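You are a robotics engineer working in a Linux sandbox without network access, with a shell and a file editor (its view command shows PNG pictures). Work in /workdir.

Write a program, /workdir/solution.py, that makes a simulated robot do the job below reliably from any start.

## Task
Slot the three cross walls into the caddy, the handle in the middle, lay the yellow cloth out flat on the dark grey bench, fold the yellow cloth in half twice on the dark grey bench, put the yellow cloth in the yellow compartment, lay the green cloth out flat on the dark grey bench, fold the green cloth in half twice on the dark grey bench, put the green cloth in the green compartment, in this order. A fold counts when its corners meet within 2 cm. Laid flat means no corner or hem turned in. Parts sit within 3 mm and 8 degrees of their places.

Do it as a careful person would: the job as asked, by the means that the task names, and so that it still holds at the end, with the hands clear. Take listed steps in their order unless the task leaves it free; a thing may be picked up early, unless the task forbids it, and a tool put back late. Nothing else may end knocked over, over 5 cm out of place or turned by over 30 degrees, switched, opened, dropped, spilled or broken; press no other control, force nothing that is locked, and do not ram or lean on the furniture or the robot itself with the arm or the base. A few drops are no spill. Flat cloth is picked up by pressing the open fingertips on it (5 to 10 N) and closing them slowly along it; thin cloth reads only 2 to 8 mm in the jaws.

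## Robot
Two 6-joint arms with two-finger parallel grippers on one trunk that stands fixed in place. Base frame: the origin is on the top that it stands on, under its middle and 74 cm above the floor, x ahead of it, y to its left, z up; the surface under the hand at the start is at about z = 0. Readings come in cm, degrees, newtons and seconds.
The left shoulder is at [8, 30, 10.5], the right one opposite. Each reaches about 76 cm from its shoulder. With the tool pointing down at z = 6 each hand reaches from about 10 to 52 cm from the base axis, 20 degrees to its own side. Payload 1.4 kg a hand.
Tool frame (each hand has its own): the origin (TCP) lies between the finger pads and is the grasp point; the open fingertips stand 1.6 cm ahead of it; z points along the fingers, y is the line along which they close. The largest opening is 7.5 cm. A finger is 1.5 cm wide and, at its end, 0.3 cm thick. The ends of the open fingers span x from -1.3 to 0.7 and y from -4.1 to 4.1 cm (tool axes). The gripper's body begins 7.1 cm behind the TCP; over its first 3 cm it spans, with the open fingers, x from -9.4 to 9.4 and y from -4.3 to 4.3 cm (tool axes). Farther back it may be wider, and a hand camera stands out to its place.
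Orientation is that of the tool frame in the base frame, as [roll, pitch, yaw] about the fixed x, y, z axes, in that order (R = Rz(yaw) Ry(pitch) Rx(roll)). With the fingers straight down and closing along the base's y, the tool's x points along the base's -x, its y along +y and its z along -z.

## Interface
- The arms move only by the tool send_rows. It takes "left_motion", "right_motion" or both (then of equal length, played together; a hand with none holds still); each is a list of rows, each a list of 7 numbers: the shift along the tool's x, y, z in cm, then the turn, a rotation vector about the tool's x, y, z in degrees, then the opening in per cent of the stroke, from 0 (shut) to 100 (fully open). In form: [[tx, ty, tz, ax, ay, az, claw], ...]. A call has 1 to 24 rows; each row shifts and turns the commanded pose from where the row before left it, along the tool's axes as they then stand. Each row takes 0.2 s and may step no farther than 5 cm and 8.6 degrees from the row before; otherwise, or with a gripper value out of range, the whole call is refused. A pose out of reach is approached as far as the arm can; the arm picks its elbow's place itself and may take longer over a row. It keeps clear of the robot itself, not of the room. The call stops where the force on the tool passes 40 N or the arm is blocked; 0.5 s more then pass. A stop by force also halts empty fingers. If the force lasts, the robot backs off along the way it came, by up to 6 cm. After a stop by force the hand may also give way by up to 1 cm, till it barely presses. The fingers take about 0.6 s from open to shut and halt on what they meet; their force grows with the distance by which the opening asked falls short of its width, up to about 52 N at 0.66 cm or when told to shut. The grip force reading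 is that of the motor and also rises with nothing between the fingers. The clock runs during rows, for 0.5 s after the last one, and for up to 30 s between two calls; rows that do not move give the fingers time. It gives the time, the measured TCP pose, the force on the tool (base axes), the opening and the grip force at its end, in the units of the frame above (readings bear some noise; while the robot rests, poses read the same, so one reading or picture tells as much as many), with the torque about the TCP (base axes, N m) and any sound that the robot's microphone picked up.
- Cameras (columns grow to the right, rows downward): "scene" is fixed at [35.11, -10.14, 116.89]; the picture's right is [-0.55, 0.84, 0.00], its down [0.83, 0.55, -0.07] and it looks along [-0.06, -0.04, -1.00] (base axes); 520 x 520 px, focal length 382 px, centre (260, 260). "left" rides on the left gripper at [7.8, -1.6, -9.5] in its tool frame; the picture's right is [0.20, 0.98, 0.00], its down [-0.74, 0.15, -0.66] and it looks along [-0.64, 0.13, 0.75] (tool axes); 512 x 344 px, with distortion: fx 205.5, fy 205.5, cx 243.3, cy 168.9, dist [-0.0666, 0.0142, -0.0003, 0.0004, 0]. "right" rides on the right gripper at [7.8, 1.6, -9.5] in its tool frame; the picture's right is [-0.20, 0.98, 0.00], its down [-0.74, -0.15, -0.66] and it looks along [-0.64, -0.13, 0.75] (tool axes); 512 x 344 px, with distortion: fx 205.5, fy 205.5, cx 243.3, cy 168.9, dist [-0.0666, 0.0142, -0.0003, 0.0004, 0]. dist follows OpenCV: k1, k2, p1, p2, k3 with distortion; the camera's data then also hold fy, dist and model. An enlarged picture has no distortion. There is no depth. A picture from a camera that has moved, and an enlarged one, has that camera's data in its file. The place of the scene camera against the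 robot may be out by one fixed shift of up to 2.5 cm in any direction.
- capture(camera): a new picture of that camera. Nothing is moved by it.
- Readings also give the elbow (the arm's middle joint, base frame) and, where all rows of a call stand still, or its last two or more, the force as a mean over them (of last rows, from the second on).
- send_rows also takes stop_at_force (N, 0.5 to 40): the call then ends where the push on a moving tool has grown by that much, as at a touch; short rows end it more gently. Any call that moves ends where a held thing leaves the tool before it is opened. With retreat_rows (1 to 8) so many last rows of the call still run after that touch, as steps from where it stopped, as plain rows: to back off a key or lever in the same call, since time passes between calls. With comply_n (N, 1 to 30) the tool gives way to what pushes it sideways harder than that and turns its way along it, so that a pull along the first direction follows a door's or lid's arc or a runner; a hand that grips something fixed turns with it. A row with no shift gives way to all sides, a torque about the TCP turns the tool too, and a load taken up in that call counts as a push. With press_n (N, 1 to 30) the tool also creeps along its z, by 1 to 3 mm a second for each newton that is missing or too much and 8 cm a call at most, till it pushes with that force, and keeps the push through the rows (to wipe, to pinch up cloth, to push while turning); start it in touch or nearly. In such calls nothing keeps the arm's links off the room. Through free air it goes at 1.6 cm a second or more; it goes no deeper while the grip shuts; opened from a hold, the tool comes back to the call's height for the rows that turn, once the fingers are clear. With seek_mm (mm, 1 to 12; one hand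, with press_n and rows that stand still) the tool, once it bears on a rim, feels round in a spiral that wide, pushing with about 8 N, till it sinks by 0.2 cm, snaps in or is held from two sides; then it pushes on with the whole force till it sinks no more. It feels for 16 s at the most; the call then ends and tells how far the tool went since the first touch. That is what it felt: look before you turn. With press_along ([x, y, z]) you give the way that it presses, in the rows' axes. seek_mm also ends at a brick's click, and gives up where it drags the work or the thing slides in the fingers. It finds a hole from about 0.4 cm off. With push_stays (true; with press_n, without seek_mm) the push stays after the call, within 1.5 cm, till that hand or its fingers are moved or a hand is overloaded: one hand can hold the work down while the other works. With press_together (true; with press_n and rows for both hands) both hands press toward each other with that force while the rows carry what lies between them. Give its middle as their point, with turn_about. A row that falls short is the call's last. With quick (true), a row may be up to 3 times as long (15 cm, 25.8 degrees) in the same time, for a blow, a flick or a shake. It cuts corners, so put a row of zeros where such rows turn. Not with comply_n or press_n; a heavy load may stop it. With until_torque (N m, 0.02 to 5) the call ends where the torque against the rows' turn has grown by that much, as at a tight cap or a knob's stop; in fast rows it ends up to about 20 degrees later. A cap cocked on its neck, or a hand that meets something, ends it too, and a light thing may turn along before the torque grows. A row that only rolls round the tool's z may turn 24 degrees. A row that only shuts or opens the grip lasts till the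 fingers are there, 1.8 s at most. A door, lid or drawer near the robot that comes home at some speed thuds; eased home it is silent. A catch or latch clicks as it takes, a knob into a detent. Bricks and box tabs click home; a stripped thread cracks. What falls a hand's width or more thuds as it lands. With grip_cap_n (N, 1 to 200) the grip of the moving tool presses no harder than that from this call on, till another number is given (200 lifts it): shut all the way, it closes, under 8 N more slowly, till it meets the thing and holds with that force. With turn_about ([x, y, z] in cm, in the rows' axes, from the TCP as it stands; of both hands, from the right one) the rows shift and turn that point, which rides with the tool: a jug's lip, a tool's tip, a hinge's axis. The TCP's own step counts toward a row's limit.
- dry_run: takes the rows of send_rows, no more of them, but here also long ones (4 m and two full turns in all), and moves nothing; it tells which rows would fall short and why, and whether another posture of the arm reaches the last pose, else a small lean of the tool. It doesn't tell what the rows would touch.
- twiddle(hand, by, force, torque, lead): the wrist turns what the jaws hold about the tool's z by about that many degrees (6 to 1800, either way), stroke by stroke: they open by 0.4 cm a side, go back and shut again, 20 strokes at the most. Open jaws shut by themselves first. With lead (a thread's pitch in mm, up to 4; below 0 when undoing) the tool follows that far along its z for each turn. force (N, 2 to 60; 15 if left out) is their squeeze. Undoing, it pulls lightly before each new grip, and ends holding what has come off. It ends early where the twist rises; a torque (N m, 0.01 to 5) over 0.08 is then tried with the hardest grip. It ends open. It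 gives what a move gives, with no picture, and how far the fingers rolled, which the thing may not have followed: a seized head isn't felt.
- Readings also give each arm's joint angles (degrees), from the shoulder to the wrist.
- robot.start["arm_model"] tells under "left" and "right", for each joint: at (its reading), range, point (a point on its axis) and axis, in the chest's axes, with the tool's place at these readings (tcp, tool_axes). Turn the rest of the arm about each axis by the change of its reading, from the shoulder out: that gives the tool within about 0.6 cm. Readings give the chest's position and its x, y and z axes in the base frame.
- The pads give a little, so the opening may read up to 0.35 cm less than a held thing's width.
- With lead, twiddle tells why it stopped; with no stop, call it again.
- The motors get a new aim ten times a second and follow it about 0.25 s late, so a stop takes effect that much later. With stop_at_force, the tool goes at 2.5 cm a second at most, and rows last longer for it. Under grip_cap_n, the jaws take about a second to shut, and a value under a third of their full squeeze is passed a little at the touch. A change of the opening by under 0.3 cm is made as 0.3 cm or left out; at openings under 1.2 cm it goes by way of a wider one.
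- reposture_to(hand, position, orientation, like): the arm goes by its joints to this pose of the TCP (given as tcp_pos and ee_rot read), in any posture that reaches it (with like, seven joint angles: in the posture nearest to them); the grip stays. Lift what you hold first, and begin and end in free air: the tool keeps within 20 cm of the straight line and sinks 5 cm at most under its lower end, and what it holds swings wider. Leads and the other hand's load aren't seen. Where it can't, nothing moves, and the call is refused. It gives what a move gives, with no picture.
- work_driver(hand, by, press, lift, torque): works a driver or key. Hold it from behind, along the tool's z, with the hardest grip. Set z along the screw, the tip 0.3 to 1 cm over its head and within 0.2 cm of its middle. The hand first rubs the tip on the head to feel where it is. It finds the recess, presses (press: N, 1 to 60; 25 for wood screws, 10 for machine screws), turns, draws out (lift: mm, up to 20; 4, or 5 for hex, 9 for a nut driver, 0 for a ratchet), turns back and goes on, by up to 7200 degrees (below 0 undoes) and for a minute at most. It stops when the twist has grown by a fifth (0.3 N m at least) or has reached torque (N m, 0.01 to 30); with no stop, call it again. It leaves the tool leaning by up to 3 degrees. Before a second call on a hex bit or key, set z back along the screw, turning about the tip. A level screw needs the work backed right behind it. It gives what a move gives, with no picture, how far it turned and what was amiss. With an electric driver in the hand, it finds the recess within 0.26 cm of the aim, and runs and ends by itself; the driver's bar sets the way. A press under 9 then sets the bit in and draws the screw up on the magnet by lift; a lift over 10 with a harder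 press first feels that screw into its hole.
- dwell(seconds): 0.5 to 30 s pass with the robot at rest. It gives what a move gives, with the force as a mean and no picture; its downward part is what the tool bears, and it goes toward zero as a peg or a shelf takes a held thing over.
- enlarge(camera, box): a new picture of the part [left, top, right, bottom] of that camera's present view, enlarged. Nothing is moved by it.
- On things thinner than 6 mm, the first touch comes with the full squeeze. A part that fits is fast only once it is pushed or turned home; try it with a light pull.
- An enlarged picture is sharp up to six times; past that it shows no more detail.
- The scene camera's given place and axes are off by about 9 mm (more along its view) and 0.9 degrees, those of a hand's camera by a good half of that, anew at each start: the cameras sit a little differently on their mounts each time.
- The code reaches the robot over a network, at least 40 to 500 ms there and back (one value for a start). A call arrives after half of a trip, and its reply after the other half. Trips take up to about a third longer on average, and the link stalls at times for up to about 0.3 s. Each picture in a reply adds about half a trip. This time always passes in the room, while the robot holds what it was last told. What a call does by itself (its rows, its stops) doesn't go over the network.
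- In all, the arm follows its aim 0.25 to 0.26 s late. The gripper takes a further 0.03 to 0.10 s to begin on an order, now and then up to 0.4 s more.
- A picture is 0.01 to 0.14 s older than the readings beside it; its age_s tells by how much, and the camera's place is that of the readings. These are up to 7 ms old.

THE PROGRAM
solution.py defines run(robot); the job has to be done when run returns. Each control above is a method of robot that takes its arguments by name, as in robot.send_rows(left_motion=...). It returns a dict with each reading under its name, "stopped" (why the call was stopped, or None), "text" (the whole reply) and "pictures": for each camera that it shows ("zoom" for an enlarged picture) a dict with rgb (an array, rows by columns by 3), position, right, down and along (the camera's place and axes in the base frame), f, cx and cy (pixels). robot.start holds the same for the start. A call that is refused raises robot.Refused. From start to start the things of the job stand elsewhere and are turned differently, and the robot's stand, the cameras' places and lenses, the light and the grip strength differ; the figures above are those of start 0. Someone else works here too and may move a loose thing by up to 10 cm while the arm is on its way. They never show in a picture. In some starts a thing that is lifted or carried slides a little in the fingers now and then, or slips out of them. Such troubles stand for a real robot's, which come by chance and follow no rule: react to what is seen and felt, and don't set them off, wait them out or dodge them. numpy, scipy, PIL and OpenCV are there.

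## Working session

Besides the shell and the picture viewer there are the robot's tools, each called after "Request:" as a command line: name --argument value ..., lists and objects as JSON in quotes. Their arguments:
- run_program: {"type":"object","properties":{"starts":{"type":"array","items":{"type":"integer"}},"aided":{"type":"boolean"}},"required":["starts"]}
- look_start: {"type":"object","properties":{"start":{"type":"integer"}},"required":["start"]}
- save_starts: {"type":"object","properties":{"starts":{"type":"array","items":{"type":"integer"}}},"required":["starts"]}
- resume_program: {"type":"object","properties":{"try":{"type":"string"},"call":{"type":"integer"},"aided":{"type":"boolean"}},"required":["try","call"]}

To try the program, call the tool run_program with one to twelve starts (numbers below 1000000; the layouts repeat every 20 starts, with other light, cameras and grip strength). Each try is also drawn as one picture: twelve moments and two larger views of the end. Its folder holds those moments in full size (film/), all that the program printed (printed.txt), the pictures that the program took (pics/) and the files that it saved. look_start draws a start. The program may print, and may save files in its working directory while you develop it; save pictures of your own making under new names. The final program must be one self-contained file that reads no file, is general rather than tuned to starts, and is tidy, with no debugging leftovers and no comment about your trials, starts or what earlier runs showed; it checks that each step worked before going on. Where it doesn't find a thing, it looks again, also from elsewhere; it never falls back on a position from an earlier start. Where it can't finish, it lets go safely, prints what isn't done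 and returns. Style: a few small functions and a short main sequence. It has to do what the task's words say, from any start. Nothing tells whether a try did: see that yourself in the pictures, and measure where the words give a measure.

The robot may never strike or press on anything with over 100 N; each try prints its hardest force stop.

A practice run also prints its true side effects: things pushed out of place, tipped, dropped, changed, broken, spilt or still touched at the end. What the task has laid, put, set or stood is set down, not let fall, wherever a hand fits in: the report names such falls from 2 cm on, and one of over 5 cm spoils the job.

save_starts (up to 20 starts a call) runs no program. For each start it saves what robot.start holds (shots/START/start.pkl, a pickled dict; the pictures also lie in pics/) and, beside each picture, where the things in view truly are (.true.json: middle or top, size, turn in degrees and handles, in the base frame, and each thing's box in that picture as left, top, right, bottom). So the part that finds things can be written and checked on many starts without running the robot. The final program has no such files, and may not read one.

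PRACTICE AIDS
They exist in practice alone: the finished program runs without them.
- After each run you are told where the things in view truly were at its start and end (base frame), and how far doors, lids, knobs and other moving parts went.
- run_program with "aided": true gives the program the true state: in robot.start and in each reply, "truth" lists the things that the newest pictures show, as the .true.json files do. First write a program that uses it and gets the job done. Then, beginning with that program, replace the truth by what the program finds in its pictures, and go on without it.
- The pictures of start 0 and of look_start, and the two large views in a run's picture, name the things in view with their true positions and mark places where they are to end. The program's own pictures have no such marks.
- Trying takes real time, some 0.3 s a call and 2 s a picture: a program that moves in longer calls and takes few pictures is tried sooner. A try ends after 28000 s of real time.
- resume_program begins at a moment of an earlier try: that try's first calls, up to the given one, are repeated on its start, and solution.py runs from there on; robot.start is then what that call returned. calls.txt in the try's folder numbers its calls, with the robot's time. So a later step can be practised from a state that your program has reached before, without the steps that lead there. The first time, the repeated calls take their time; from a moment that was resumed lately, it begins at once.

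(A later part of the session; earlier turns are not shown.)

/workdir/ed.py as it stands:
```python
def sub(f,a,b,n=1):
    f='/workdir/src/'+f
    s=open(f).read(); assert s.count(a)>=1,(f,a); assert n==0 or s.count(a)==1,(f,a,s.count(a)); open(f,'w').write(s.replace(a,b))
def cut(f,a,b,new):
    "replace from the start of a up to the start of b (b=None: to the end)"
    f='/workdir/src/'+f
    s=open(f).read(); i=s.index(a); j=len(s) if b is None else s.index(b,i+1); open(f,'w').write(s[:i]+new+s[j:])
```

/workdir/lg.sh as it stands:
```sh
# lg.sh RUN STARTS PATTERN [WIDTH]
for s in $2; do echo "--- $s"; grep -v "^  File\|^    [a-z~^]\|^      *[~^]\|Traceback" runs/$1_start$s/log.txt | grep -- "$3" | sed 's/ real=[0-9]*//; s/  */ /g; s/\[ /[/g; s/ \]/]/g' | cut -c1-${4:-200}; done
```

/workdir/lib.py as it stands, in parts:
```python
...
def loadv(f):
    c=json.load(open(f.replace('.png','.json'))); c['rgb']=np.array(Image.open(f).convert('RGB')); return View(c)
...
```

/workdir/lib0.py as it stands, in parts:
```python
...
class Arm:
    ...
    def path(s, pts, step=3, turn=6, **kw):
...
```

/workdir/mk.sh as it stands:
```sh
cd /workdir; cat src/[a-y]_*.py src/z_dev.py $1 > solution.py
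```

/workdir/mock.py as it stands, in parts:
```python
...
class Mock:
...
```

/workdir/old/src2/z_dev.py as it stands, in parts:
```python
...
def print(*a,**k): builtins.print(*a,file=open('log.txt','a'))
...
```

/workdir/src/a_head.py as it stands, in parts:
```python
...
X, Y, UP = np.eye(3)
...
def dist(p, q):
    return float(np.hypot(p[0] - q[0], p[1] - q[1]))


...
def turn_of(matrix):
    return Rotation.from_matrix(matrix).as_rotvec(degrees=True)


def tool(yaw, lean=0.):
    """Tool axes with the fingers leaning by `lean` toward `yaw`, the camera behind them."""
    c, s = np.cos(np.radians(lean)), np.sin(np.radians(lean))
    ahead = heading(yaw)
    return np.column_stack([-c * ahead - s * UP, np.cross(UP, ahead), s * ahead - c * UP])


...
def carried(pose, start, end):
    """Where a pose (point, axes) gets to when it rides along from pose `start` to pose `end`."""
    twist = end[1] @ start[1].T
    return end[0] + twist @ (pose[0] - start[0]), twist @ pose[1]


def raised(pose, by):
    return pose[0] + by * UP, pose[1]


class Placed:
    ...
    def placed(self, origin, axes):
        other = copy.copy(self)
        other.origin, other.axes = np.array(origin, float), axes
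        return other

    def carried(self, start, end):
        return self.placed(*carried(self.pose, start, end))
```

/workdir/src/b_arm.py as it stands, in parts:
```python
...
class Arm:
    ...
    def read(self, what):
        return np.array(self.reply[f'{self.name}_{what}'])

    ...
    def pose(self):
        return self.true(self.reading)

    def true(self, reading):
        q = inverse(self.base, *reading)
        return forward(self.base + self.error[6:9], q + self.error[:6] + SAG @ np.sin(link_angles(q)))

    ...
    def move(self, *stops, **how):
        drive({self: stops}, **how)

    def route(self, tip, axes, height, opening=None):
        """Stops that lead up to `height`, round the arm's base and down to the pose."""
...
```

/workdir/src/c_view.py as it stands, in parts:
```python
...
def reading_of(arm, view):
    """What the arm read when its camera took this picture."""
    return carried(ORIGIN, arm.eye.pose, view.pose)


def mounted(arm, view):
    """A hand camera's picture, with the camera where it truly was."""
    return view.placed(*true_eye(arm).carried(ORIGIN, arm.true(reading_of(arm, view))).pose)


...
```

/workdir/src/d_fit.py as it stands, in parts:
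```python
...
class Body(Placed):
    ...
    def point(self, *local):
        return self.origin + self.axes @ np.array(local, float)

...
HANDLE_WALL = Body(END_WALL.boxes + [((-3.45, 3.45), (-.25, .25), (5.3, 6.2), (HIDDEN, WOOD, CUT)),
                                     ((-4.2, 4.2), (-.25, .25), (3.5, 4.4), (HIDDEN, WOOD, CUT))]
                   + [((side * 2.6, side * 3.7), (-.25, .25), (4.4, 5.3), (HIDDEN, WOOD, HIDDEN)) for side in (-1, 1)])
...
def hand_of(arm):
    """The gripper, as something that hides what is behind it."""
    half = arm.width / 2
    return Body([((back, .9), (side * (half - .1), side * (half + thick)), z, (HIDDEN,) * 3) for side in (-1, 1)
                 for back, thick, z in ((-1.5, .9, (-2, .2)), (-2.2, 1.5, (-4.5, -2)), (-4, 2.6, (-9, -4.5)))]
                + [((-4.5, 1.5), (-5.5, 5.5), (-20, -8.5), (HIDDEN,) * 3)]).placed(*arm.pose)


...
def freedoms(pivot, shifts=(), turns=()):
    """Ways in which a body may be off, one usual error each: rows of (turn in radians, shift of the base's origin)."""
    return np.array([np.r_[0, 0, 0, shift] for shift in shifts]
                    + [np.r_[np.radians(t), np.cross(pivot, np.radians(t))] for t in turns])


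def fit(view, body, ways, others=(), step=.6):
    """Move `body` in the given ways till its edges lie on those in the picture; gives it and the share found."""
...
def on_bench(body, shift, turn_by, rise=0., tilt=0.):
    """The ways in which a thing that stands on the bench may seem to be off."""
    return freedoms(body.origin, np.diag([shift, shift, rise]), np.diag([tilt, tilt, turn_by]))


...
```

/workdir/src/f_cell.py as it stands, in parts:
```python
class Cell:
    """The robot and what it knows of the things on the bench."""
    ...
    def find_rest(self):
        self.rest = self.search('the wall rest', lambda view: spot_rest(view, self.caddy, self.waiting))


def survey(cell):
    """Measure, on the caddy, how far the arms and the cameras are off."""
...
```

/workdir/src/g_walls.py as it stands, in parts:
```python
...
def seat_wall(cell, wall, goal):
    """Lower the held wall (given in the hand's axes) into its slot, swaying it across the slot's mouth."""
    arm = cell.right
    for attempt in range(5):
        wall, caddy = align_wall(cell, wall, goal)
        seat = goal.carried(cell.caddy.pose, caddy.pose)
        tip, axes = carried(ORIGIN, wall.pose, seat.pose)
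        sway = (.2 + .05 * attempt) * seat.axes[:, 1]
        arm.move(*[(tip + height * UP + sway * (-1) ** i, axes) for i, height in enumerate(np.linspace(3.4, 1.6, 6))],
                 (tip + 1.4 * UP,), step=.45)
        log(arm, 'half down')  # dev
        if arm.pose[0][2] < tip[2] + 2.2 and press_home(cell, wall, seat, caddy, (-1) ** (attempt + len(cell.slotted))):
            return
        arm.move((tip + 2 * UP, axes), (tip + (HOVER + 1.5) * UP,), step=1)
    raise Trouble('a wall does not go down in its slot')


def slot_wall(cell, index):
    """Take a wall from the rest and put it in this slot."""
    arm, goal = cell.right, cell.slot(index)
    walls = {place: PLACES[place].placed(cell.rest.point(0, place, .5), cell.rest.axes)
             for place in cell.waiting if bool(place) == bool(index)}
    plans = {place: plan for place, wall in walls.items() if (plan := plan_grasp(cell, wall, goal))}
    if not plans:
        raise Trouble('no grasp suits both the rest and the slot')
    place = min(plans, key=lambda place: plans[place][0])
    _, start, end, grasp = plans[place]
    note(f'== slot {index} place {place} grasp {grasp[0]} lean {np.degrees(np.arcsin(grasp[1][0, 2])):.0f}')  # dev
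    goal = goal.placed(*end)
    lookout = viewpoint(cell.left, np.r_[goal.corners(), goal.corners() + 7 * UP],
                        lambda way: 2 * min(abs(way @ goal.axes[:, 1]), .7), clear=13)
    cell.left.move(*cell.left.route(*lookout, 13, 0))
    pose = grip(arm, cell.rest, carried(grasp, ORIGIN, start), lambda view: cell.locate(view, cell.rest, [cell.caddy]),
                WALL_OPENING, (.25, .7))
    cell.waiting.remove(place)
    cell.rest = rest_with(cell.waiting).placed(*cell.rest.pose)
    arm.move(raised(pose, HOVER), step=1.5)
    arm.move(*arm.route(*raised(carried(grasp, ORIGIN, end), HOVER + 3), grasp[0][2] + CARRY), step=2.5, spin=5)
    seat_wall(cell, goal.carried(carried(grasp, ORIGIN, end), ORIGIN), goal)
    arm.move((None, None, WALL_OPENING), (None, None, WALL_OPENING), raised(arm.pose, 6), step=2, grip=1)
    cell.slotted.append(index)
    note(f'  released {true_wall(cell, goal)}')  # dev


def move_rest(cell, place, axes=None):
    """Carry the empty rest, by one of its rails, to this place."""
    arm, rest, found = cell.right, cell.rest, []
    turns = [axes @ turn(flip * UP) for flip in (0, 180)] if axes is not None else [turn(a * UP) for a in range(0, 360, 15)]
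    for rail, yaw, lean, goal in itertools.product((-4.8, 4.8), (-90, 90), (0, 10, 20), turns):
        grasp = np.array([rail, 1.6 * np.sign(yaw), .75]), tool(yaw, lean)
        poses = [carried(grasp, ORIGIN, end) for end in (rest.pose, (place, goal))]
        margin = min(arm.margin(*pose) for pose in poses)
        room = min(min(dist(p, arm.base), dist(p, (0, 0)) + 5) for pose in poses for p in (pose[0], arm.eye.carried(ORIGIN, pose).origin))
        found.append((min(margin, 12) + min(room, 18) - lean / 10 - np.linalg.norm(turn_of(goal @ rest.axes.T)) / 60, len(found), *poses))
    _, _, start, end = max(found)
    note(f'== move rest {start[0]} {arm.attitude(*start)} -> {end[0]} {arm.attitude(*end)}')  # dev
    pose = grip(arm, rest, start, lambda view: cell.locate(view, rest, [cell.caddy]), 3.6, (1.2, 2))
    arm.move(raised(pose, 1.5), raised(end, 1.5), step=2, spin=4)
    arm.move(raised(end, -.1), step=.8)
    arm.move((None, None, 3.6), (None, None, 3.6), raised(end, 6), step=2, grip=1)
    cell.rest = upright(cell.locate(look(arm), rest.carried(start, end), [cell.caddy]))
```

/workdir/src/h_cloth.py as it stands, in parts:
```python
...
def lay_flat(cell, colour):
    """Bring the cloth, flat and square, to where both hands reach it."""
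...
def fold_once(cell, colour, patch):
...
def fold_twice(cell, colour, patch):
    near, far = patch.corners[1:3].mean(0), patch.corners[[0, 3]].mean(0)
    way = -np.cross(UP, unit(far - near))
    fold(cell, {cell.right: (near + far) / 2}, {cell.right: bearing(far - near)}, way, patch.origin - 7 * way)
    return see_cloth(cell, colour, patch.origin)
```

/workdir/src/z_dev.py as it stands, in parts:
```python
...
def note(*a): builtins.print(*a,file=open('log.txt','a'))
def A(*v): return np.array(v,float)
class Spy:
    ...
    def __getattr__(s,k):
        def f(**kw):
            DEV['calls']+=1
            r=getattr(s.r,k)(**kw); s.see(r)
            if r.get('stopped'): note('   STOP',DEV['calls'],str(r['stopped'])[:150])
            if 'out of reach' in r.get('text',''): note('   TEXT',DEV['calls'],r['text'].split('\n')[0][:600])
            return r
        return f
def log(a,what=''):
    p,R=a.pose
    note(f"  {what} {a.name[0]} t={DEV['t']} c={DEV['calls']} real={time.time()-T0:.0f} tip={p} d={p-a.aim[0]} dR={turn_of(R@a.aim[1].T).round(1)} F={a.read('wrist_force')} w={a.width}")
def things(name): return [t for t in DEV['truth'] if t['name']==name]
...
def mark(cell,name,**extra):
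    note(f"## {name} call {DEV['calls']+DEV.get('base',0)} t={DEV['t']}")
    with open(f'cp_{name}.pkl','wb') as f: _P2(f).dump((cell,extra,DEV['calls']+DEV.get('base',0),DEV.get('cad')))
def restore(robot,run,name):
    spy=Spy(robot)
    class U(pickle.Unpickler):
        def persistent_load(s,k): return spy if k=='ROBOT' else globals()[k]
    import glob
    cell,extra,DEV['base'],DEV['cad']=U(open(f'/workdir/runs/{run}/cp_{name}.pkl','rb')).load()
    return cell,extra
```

```bash
cd /workdir; bash lg.sh 021 "0 2 5 8" "==\|home\|half off\|STOP\|TEXT\|Error\|Stopped\|Lost\|Trouble\|Slipped\|released\|align" 330 | sed 's/caddy \[/c[/; s/yaw //; s/tilt/t/'
```

```text
--- 0
== slot 0 place 0 grasp [0. 0. 3.7] lean 15
 align off [0.22 0.33 2.93] true [0.1 -0.6 7.2] 0 t 1 z [7.5, 14.2] c[31.0, 5.5] 90.0
 align off [0.96 0.03 0.37] true [0. -1. 4.8] -1 t 1 z [5.2, 11.7] c[31.0, 5.5] 90.0
 align off [0.13 0.04 0.1] true [0. -0.3 4.5] -1 t 1 z [4.9, 11.3] c[31.0, 5.5] 90.0
 align off [0.89 0.04 2.72] true [-0.2 -0.4 6.4] 0 t 6 z [5.9, 14.1] c[31.0, 5.5] 90.0
 align off [0.19 0.24 0.1] true [-0.2 0.2 4.5] 0 t 0 z [5.0, 11.3] c[31.0, 5.5] 90.0
 align off [0.01 0.12 0.18] true [-0.1 0. 4.7] 0 t 0 z [5.2, 11.5] c[31.0, 5.5] 90.0
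 half off [0.27 0.01 2.24] [0.27 -0.01 2.09] true [0. 0.1 2.] 0 t 1 z [2.4, 8.9] c[31.0, 5.5] 90.0
 home off [0.25 0. 0.29] [-0.25 0. 0.07] true [0. -0.2 0.2] 0 t 1 z [0.5, 7.0] c[31.0, 5.5] 90.0
 released [0. -0.2 0.2] 0 t 1 z [0.5, 7.0] c[31.0, 5.5] 90.0
== slot 1 place -3.2 grasp [-4. 0. 1.8] lean 40
 TEXT 53 t: 88.1
<run_path>.Stopped: a pose was out of reach
--- 2
== slot 0 place 0 grasp [0. 0. 3.7] lean 10
 align off [0.98 0.58 3.18] true [-0.3 -0.7 7.5] 0 t 1 z [7.8, 14.4] c[26.0, 5.5] 90.0
 align off [0.39 0.03 0.31] true [-0.1 -0.3 4.6] 0 t 1 z [4.9, 11.5] c[26.0, 5.5] 90.0
 align off [0.02 0.08 0.05] true [-0.1 0. 4.5] 0 t 1 z [4.9, 11.3] c[26.0, 5.5] 90.0
 align off [0.15 0.09 2.05] true [-0.3 -0.1 6.3] 0 t 1 z [6.6, 13.2] c[26.0, 5.5] 90.0
 align off [0.19 0.31 0.39] true [-0.4 0.1 4.8] 0 t 1 z [5.1, 11.6] c[26.0, 5.5] 90.0
 align off [0.29 0.13 0.29] true [-0.3 -0.3 4.3] 0 t 0 z [4.8, 11.1] c[26.0, 5.5] 90.0
 align off [0.19 0.04 0.21] true [-0.2 0.1 4.6] 0 t 1 z [5.0, 11.5] c[26.0, 5.5] 90.0
 align off [0.12 0.06 2.16] true [-0.3 -0.2 6.4] -1 t 1 z [6.7, 13.3] c[26.0, 5.5] 90.0
 align off [0.09 0.29 0.28] true [-0.5 0. 4.7] 0 t 1 z [5.1, 11.5] c[26.0, 5.5] 90.0
 align off [0.06 0.07 0.04] true [-0.2 0. 4.5] 0 t 1 z [4.9, 11.3] c[26.0, 5.5] 90.0
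 half off [0.09 0.01 2.07] [0.09 -0. 2.] true [0. 0. 2.] 0 t 1 z [2.4, 8.8] c[26.0, 5.5] 90.0
 home off [0.2 0. 0.34] [0.2 0. 0.21] true [0. 0.1 0.1] 0 t 1 z [0.5, 6.9] c[26.0, 5.5] 90.0
 released [0. 0.1 0.1] 0 t 1 z [0.5, 6.9] c[26.0, 5.5] 90.0
== slot 1 place -3.2 grasp [-2. 0. 1.8] lean 25
 align off [1.48 0.13 3.39] true [-0.1 -1.4 7.65] -1 t 2 z [7.9, 12.0] c[26.0, 5.5] 90.0
 align off [0.15 0.02 0.12] true [-0.2 -0.2 4.55] 0 t 1 z [5.0, 8.6] c[26.0, 5.5] 90.0
 half off [0.01 0.01 1.61] [-0.01 -0. 1.43] true [-0. -0.1 1.35] 0 t 1 z [1.7, 5.6] c[26.0, 5.5] 90.0
 home off [0.04 0. 0.26] [0.04 0. 0.15] true [-0. -0.1 0.05] 0 t 0 z [0.5, 4.1] c[26.0, 5.4] 90.0
 released [-0. -0.1 0.05] 0 t 0 z [0.5, 4.1] c[26.0, 5.4] 90.0
== slot -1 place 3.2 grasp [0. 0. 1.8] lean 0
 align off [0.44 0.53 2.97] true [-0.7 -0.3 7.45] 0 t 1 z [7.9, 11.5] c[26.0, 5.4] 90.0
 align off [0.49 0.07 0.45] true [-0.3 -0.4 4.85] 0 t 1 z [5.2, 8.9] c[26.0, 5.4] 90.0
 align off [0.11 0.17 0.07] true [-0.3 0. 4.65] 0 t 0 z [5.1, 8.6] c[26.0, 5.4] 90.0
 half off [0.14 0. 1.81] [0.13 0. 1.69] true [0. 0.2 1.65] 0 t 1 z [2.0, 5.8] c[26.0, 5.4] 90.0
 home off [0.15 0. 0.16] [0.15 0. 0.12] true [0. 0.2 0.05] 0 t 1 z [0.5, 4.1] c[26.0, 5.4] 90.0
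 released [0. 0.2 0.05] 0 t 1 z [0.5, 4.1] c[26.0, 5.4] 90.0
== move rest [27.07 -20.09 0.75] [-0. 0. -42.21] -> [2.64 -9.71 0.75] [-0. 0. 39.4]
 TEXT 125 t: 198.7
<run_path>.Stopped: a pose was out of reach
--- 5
== slot 0 place 0 grasp [0. 0. 3.7] lean 5
 align off [0.63 0.17 3.34] true [0. -0.5 7.9] 0 t 0 z [8.4, 14.6] c[26.0, 5.5] 90.0
 align off [0.02 0.09 0.07] true [0. 0. 4.6] 0 t 0 z [5.0, 11.3] c[26.0, 5.5] 90.0
 align off [0.3 0.07 2.59] true [-0.3 -0.2 6.3] 0 t 4 z [6.1, 13.8] c[26.0, 5.5] 90.0
 align off [0.16 0.3 0.11] true [-0.4 -0.2 4.5] 0 t 0 z [5.0, 11.2] c[26.0, 5.5] 90.0
 align off [0.2 0.05 0.04] true [-0.1 -0.1 4.7] 0 t 0 z [5.2, 11.4] c[26.0, 5.5] 90.0
 half off [0.18 0.01 1.52] [0.18 -0.01 1.41] true [0. 0.1 1.4] 0 t 1 z [1.8, 8.2] c[26.0, 5.5] 90.0
 home off [0.06 0.01 0.29] [-0.06 -0. 0.17] true [0. -0.2 0.1] 0 t 1 z [0.5, 7.0] c[26.0, 5.5] 90.0
 released [0. -0.2 0.1] 0 t 1 z [0.5, 7.0] c[26.0, 5.5] 90.0
== slot 1 place -3.2 grasp [-2. 0. 1.8] lean 25
 align off [1.31 0.58 2.66] true [-0.3 -1.3 6.75] 0 t 2 z [6.9, 11.2] c[26.0, 5.5] 90.0
 align off [0.15 0.03 0.36] true [-0.1 -0.1 4.85] 0 t 1 z [5.2, 9.0] c[26.0, 5.5] 90.0
 half off [0.17 0.01 1.26] [0.17 -0. 1.25] true [-0. 0.1 1.15] 0 t 1 z [1.6, 5.2] c[26.0, 5.4] 90.0
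 home off [0.03 0. 0.34] [-0.03 -0. 0.19] true [-0. -0.2 0.05] 0 t 1 z [0.5, 4.2] c[26.0, 5.4] 90.0
 released [-0. -0.2 0.05] 0 t 1 z [0.5, 4.2] c[26.0, 5.4] 90.0
== slot -1 place 3.2 grasp [0. 0. 1.8] lean 0
 align off [0.86 0.19 3.41] true [-0.2 -0.8 7.85] 0 t 1 z [8.2, 12.0] c[26.0, 5.4] 90.0
 align off [0.06 0.29 0.17] true [-0.2 0. 4.65] 0 t 1 z [5.1, 8.8] c[26.0, 5.4] 90.0
 align off [0.2 0.05 0.19] true [0. -0.2 4.55] 0 t 1 z [4.9, 8.6] c[26.0, 5.4] 90.0
 half off [0.02 0.01 1.5] [0.02 0. 1.47] true [0. 0. 1.45] 0 t 0 z [1.9, 5.5] c[26.0, 5.4] 90.0
 home off [0.15 0. 0.23] [0.15 0. 0.14] true [0. 0.1 0.05] 0 t 1 z [0.5, 4.2] c[26.0, 5.4] 90.0
 released [0. 0.1 0.05] 0 t 1 z [0.5, 4.2] c[26.0, 5.4] 90.0
== move rest [33.54 -14.96 0.75] [-0. 0. -98.71] -> [8.26 -8.97 0.75] [-0. 0. -51.14]
 TEXT 101 t: 170.8
<run_path>.Stopped: a pose was out of reach
--- 8
== slot 0 place 0 grasp [0. 0. 3.7] lean 10
 align off [0.85 0.23 3.48] true [-0.1 -0.7 7.8] 0 t 1 z [8.1, 14.7] c[26.0, 5.5] 90.0
 align off [0.48 0.06 0.34] true [-0.2 -0.5 4.7] 0 t 1 z [5.1, 11.5] c[26.0, 5.5] 90.0
 align off [0.1 0.03 0.22] true [-0.1 0. 4.3] 0 t 1 z [4.8, 11.1] c[26.0, 5.5] 90.0
 half off [0.13 0. 1.45] [-0.13 -0. 1.42] true [0. -0.2 1.4] 0 t 1 z [1.9, 8.1] c[26.0, 5.5] 90.0
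 home off [0.12 0.01 0.18] [0.12 -0. 0.14] true [0. 0.1 0.1] 0 t 1 z [0.5, 6.8] c[26.0, 5.5] 90.0
 released [0. 0.1 0.1] 0 t 1 z [0.5, 6.8] c[26.0, 5.5] 90.0
== slot 1 place 3.2 grasp [-4. 0. 1.8] lean 25
 TEXT 40 t: 79.6
<run_path>.Stopped: a pose was out of reach
```

```bash
cd /workdir; PYTHONPATH=. python3 - <<'E'
from ed import *
sub('z_dev.py',"""r['text'].split('\\n')[0][:600])""","""[l[:500] for l in r['text'].split('\\n') if 'reach' in l])""")
E
cat > t16.py <<'E'
from lib import *
import mock,re
exec(open('src/z_dev.py').read())
for run_,n in (('021',2),('021',5),('021',0),('021',8)):
    cell,_=restore(mock.Mock(n),f'{run_}_start{n}','wall0'); arm=cell.right
    L=[l for l in open(f'runs/{run_}_start{n}/log.txt') if 'align off' in l]
    F=sorted(glob.glob(f'runs/{run_}_start{n}/pics/*_right.png'))[5:]
    for f,l in list(zip(F,L))[:7]:
        v=loadv(f); pose=arm.true(reading_of(arm,v)); v=mounted(arm,v)
        lean=np.degrees(np.arcsin(np.hypot(*pose[1][:2,2]))); lean=5*round(lean/5)
        wall=HANDLE_WALL.carried((A(0,0,3.7),tool(0,lean)),pose)
        arm.reply={**arm.reply,'right_gripper_width':.42}; hand=hand_of(arm).placed(*pose)
        c1,s1=fit(v,cell.caddy,on_bench(cell.caddy,1,2.5,.25,.4),[hand,wall])
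        c2,s2=fit(v,c1,freedoms(v.origin,.5*np.eye(3),np.eye(3)),[hand,wall])
        a,b,u=wall.axes.T
        w2,s3=fit(v,wall,freedoms(pose[0],[.2*b,.2*u,.3*a],[.5*u,b,.5*a]),[hand,c2])
        o=lambda w,c: ((w.point(0,0,3.1)-c.origin)@c.axes)[0]
        print(n,os.path.basename(f),'%.2f %.2f %.2f'%(s1,s2,s3),'x: %.2f %.2f %.2f'%(o(wall,c1),o(wall,c2),o(w2,c2)),turn_of(c2.axes),turn_of(wall.axes.T@w2.axes),l[l.index('true'):][:40])
E
sed -i 's/^import mock,re/import mock,re,os/' t16.py; cd /workdir; python3 t16.py
```

```text
2 032_right.png 0.63 0.62 0.78 x: -0.45 -0.46 -0.39 [0.65 0.14 0.21] [-0.05 -0.26 -0.24] true [-0.3 -0.7  7.5] yaw 0 tilt 1 z [7.
2 038_right.png 0.61 0.62 0.76 x: -0.06 -0.06 -0.00 [ 0.56  0.14 -0.04] [ 0.02 -0.22 -0.19] true [-0.1 -0.3  4.6] yaw 0 tilt 1 z [4.
2 042_right.png 0.61 0.62 0.76 x: -0.06 -0.06 0.00 [ 0.68  0.17 -0.05] [ 0.04 -0.22 -0.16] true [-0.1  0.   4.5] yaw 0 tilt 1 z [4.
2 046_right.png 0.61 0.61 0.76 x: -0.19 -0.20 -0.13 [0.37 0.32 0.05] [ 0.07 -0.09 -0.05] true [-0.3 -0.1  6.3] yaw 0 tilt 1 z [6.
2 052_right.png 0.61 0.61 0.65 x: -0.35 -0.35 -0.30 [ 0.38  0.17 -0.29] [-0.17 -0.48 -0.5 ] true [-0.4  0.1  4.8] yaw 0 tilt 1 z [5.
2 058_right.png 0.61 0.61 0.80 x: -0.22 -0.23 -0.15 [ 0.49  0.37 -0.22] [ 0.01 -0.1  -0.09] true [-0.3 -0.3  4.3] yaw 0 tilt 0 z [4.
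2 062_right.png 0.62 0.62 0.69 x: -0.09 -0.10 -0.05 [ 0.57  0.25 -0.17] [-0.14 -0.48 -0.5 ] true [-0.2  0.1  4.6] yaw 0 tilt 1 z [5.
5 031_right.png 0.63 0.63 0.76 x: -0.08 -0.08 0.03 [ 0.25  0.13 -0.04] [-0.02 -0.23 -0.16] true [ 0.  -0.5  7.9] yaw 0 tilt 0 z [8.
5 037_right.png 0.58 0.58 0.58 x: 0.11 0.11 0.20 [ 0.28  0.04 -0.03] [ 0.14 -0.11 -0.03] true [0.  0.  4.6] yaw 0 tilt 0 z [5.0, 
5 042_right.png 0.62 0.62 0.55 x: -0.13 -0.13 0.00 [ 0.07  0.09 -0.06] [0.15 0.4  0.37] true [-0.3 -0.2  6.3] yaw 0 tilt 4 z [6.
5 048_right.png 0.61 0.61 0.77 x: -0.27 -0.27 -0.17 [ 0.08  0.01 -0.27] [ 0.18 -0.17 -0.11] true [-0.4 -0.2  4.5] yaw 0 tilt 0 z [5.
5 054_right.png 0.60 0.61 0.56 x: -0.00 -0.00 0.09 [ 0.16  0.01 -0.18] [ 0.18 -0.14 -0.09] true [-0.1 -0.1  4.7] yaw 0 tilt 0 z [5.
5 064_right.png 0.35 0.35 0.21 x: 4.32 4.33 4.15 [-0.19  0.03  0.1 ] [-0.01 -0.11 -0.09] true [-0.3  -1.3   6.75] yaw 0 tilt 2 z 
5 073_right.png 0.53 0.52 0.47 x: 18.39 18.40 18.80 [ 0.67 -0.05  0.  ] [-0.27  0.22  0.24] true [-0.1  -0.1   4.85] yaw 0 tilt 1 z 
0 032_right.png 0.58 0.58 0.56 x: 0.01 0.02 0.08 [ 0.39 -0.25  0.48] [-0.19 -0.33 -0.3 ] true [ 0.1 -0.6  7.2] yaw 0 tilt 1 z [7.
0 038_right.png 0.56 0.56 0.53 x: 0.06 0.07 0.12 [ 0.18 -0.1   0.29] [-0.11 -0.27 -0.24] true [ 0.  -1.   4.8] yaw -1 tilt 1 z [5
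0 043_right.png 0.61 0.61 0.66 x: 0.03 0.03 0.08 [ 0.23 -0.05  0.43] [-0.06 -0.25 -0.2 ] true [ 0.  -0.3  4.5] yaw -1 tilt 1 z [4
0 047_right.png 0.60 0.60 0.72 x: -0.09 -0.10 0.01 [0.1  0.03 0.4 ] [-0.02  0.46  0.32] true [-0.2 -0.4  6.4] yaw 0 tilt 6 z [5.
0 053_right.png 0.60 0.60 0.81 x: -0.15 -0.15 -0.10 [ 0.33 -0.2   0.08] [ 0.   -0.08 -0.09] true [-0.2  0.2  4.5] yaw 0 tilt 0 z [5.
0 057_right.png 0.58 0.58 0.51 x: -0.05 -0.05 0.01 [ 0.53 -0.09 -0.04] [-0.04 -0.16 -0.12] true [-0.1  0.   4.7] yaw 0 tilt 0 z [5.
8 031_right.png 0.60 0.60 0.52 x: -0.03 -0.03 0.05 [0.25 0.06 0.73] [-0.03 -0.18 -0.12] true [-0.1 -0.7  7.8] yaw 0 tilt 1 z [8.
8 037_right.png 0.58 0.58 0.67 x: -0.11 -0.11 -0.03 [0.39 0.22 0.65] [ 0.01 -0.14 -0.08] true [-0.2 -0.5  4.7] yaw 0 tilt 1 z [5.
8 043_right.png 0.57 0.57 0.66 x: -0.00 -0.00 0.08 [ 0.42 -0.09  0.58] [ 0.01 -0.12 -0.04] true [-0.1  0.   4.3] yaw 0 tilt 1 z [4.
```

```bash
cd /workdir; PYTHONPATH=. python3 - <<'E'
from ed import *
sub('g_walls.py','''        sway = (.2 + .05 * attempt) * seat.axes[:, 1]
        arm.move(*[(tip + height * UP + sway * (-1) ** i, axes) for i, height in enumerate(np.linspace(3.4, 1.6, 6))],
                 (tip + 1.4 * UP,), step=.45)
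''','''        sway = (.42 + .04 * attempt) * seat.axes[:, 1]
        arm.move(*[(tip + height * UP + sway * (-1) ** i, axes) for i, height in enumerate(np.linspace(3.7, 1.8, 10))],
                 (tip + 1.4 * UP,), step=.5)
''')
E
grep "^##" runs/021_start*/log.txt; cat > e12.py <<'E'
def run(robot):
    cell,_=restore(robot,'021_start0','wall1')
    try:
        for index in (1,-1): slot_wall(cell,index)
    except Exception: note(traceback.format_exc())
E
bash mk.sh e12.py; tail -n 16 runs/021_start0/log.txt | cut -c1-200
```

```text
runs/021_start0/log.txt:## wall0 call 14 t=26.8
runs/021_start0/log.txt:## wall1 call 52 t=84.2
runs/021_start2/log.txt:## wall0 call 14 t=27.3
runs/021_start2/log.txt:## wall1 call 68 t=100.9
runs/021_start2/log.txt:## wall-1 call 90 t=140.6
runs/021_start2/log.txt:## rest call 117 t=185.5
runs/021_start5/log.txt:## wall0 call 14 t=28.6
runs/021_start5/log.txt:## wall1 call 48 t=81.9
runs/021_start5/log.txt:## wall-1 call 69 t=117.8
runs/021_start5/log.txt:## rest call 94 t=158.2
runs/021_start8/log.txt:## wall0 call 14 t=29.3
runs/021_start8/log.txt:## wall1 call 39 t=74.7
  File "solution.py", line 1201, in run
    for index in (0,1,-1): mark(cell,f'wall{index}'); slot_wall(cell,index)
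                                                      ~~~~~~~~~^^^^^^^^^^^^
  File "solution.py", line 912, in slot_wall
    cell.left.move(*cell.left.route(*lookout, 13, 0))
    ~~~~~~~~~~~~~~^^^^^^^^^^^^^^^^^^^^^^^^^^^^^^^^^^^
  File "solution.py", line 243, in move
    drive({self: stops}, **how)
    ~~~~~^^^^^^^^^^^^^^^^^^^^^^
  File "solution.py", line 290, in drive
    send({arm: arm.rows(paths[arm][1:]) for arm in plans}, **options)
    ~~~~^^^^^^^^^^^^^^^^^^^^^^^^^^^^^^^^^^^^^^^^^^^^^^^^^^^^^^^^^^^^^
  File "solution.py", line 270, in send
    raise (Slipped if 'left the tool' in why else Stopped)(why)
<run_path>.Stopped: a pose was out of reach
```

```bash
cd /workdir; PYTHONPATH=. python3 - <<'E'
from ed import *
sub('g_walls.py','''    cell.left.move(*cell.left.route(*lookout, 13, 0))
''','')
sub('g_walls.py','''    cell.waiting.remove(place)
''','''    cell.left.move(*cell.left.route(*lookout, 13, 0))
    cell.waiting.remove(place)
''')
sub('g_walls.py','''    arm.move(raised(pose, 1.5), raised(end, 1.5), step=2, spin=4)
''','''    arm.move(raised(pose, .5), raised(end, .5), step=2, spin=4)
''')
sub('g_walls.py','''        room = min(min(dist(p, arm.base), dist(p, (0, 0)) + 5)''','''        room = min(min(dist(p, arm.base) + 2, dist(p, (0, 0)))''')
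E
cat > e9.py <<'E'
def run(robot):
    cell=Cell(Spy(robot))
    try:
        survey(cell); cell.find_rest()
        note('rest',cell.rest.origin,things('wall rest')[0]['centre'],things('cloth caddy')[0]['centre'])
        for index in (0,1,-1): mark(cell,f'wall{index}'); slot_wall(cell,index)
        cell.home=cell.rest.pose; mark(cell,'rest')
        move_rest(cell,A(11,cell.caddy.origin[1]-18,0)); note(things('wall rest'))
        mark(cell,'cloth')
        colour=DEV['colour']='yellow'
        p=lay_flat(cell,colour); mark(cell,'flat',p=p); p=fold_once(cell,colour,p); mark(cell,'once',p=p); p=fold_twice(cell,colour,p); mark(cell,'twice',p=p)
        log(cell.right,'end')
    except Exception: note(traceback.format_exc())
E
bash mk.sh e9.py; python3 -c "import solution"
```

```text
(no output)
```

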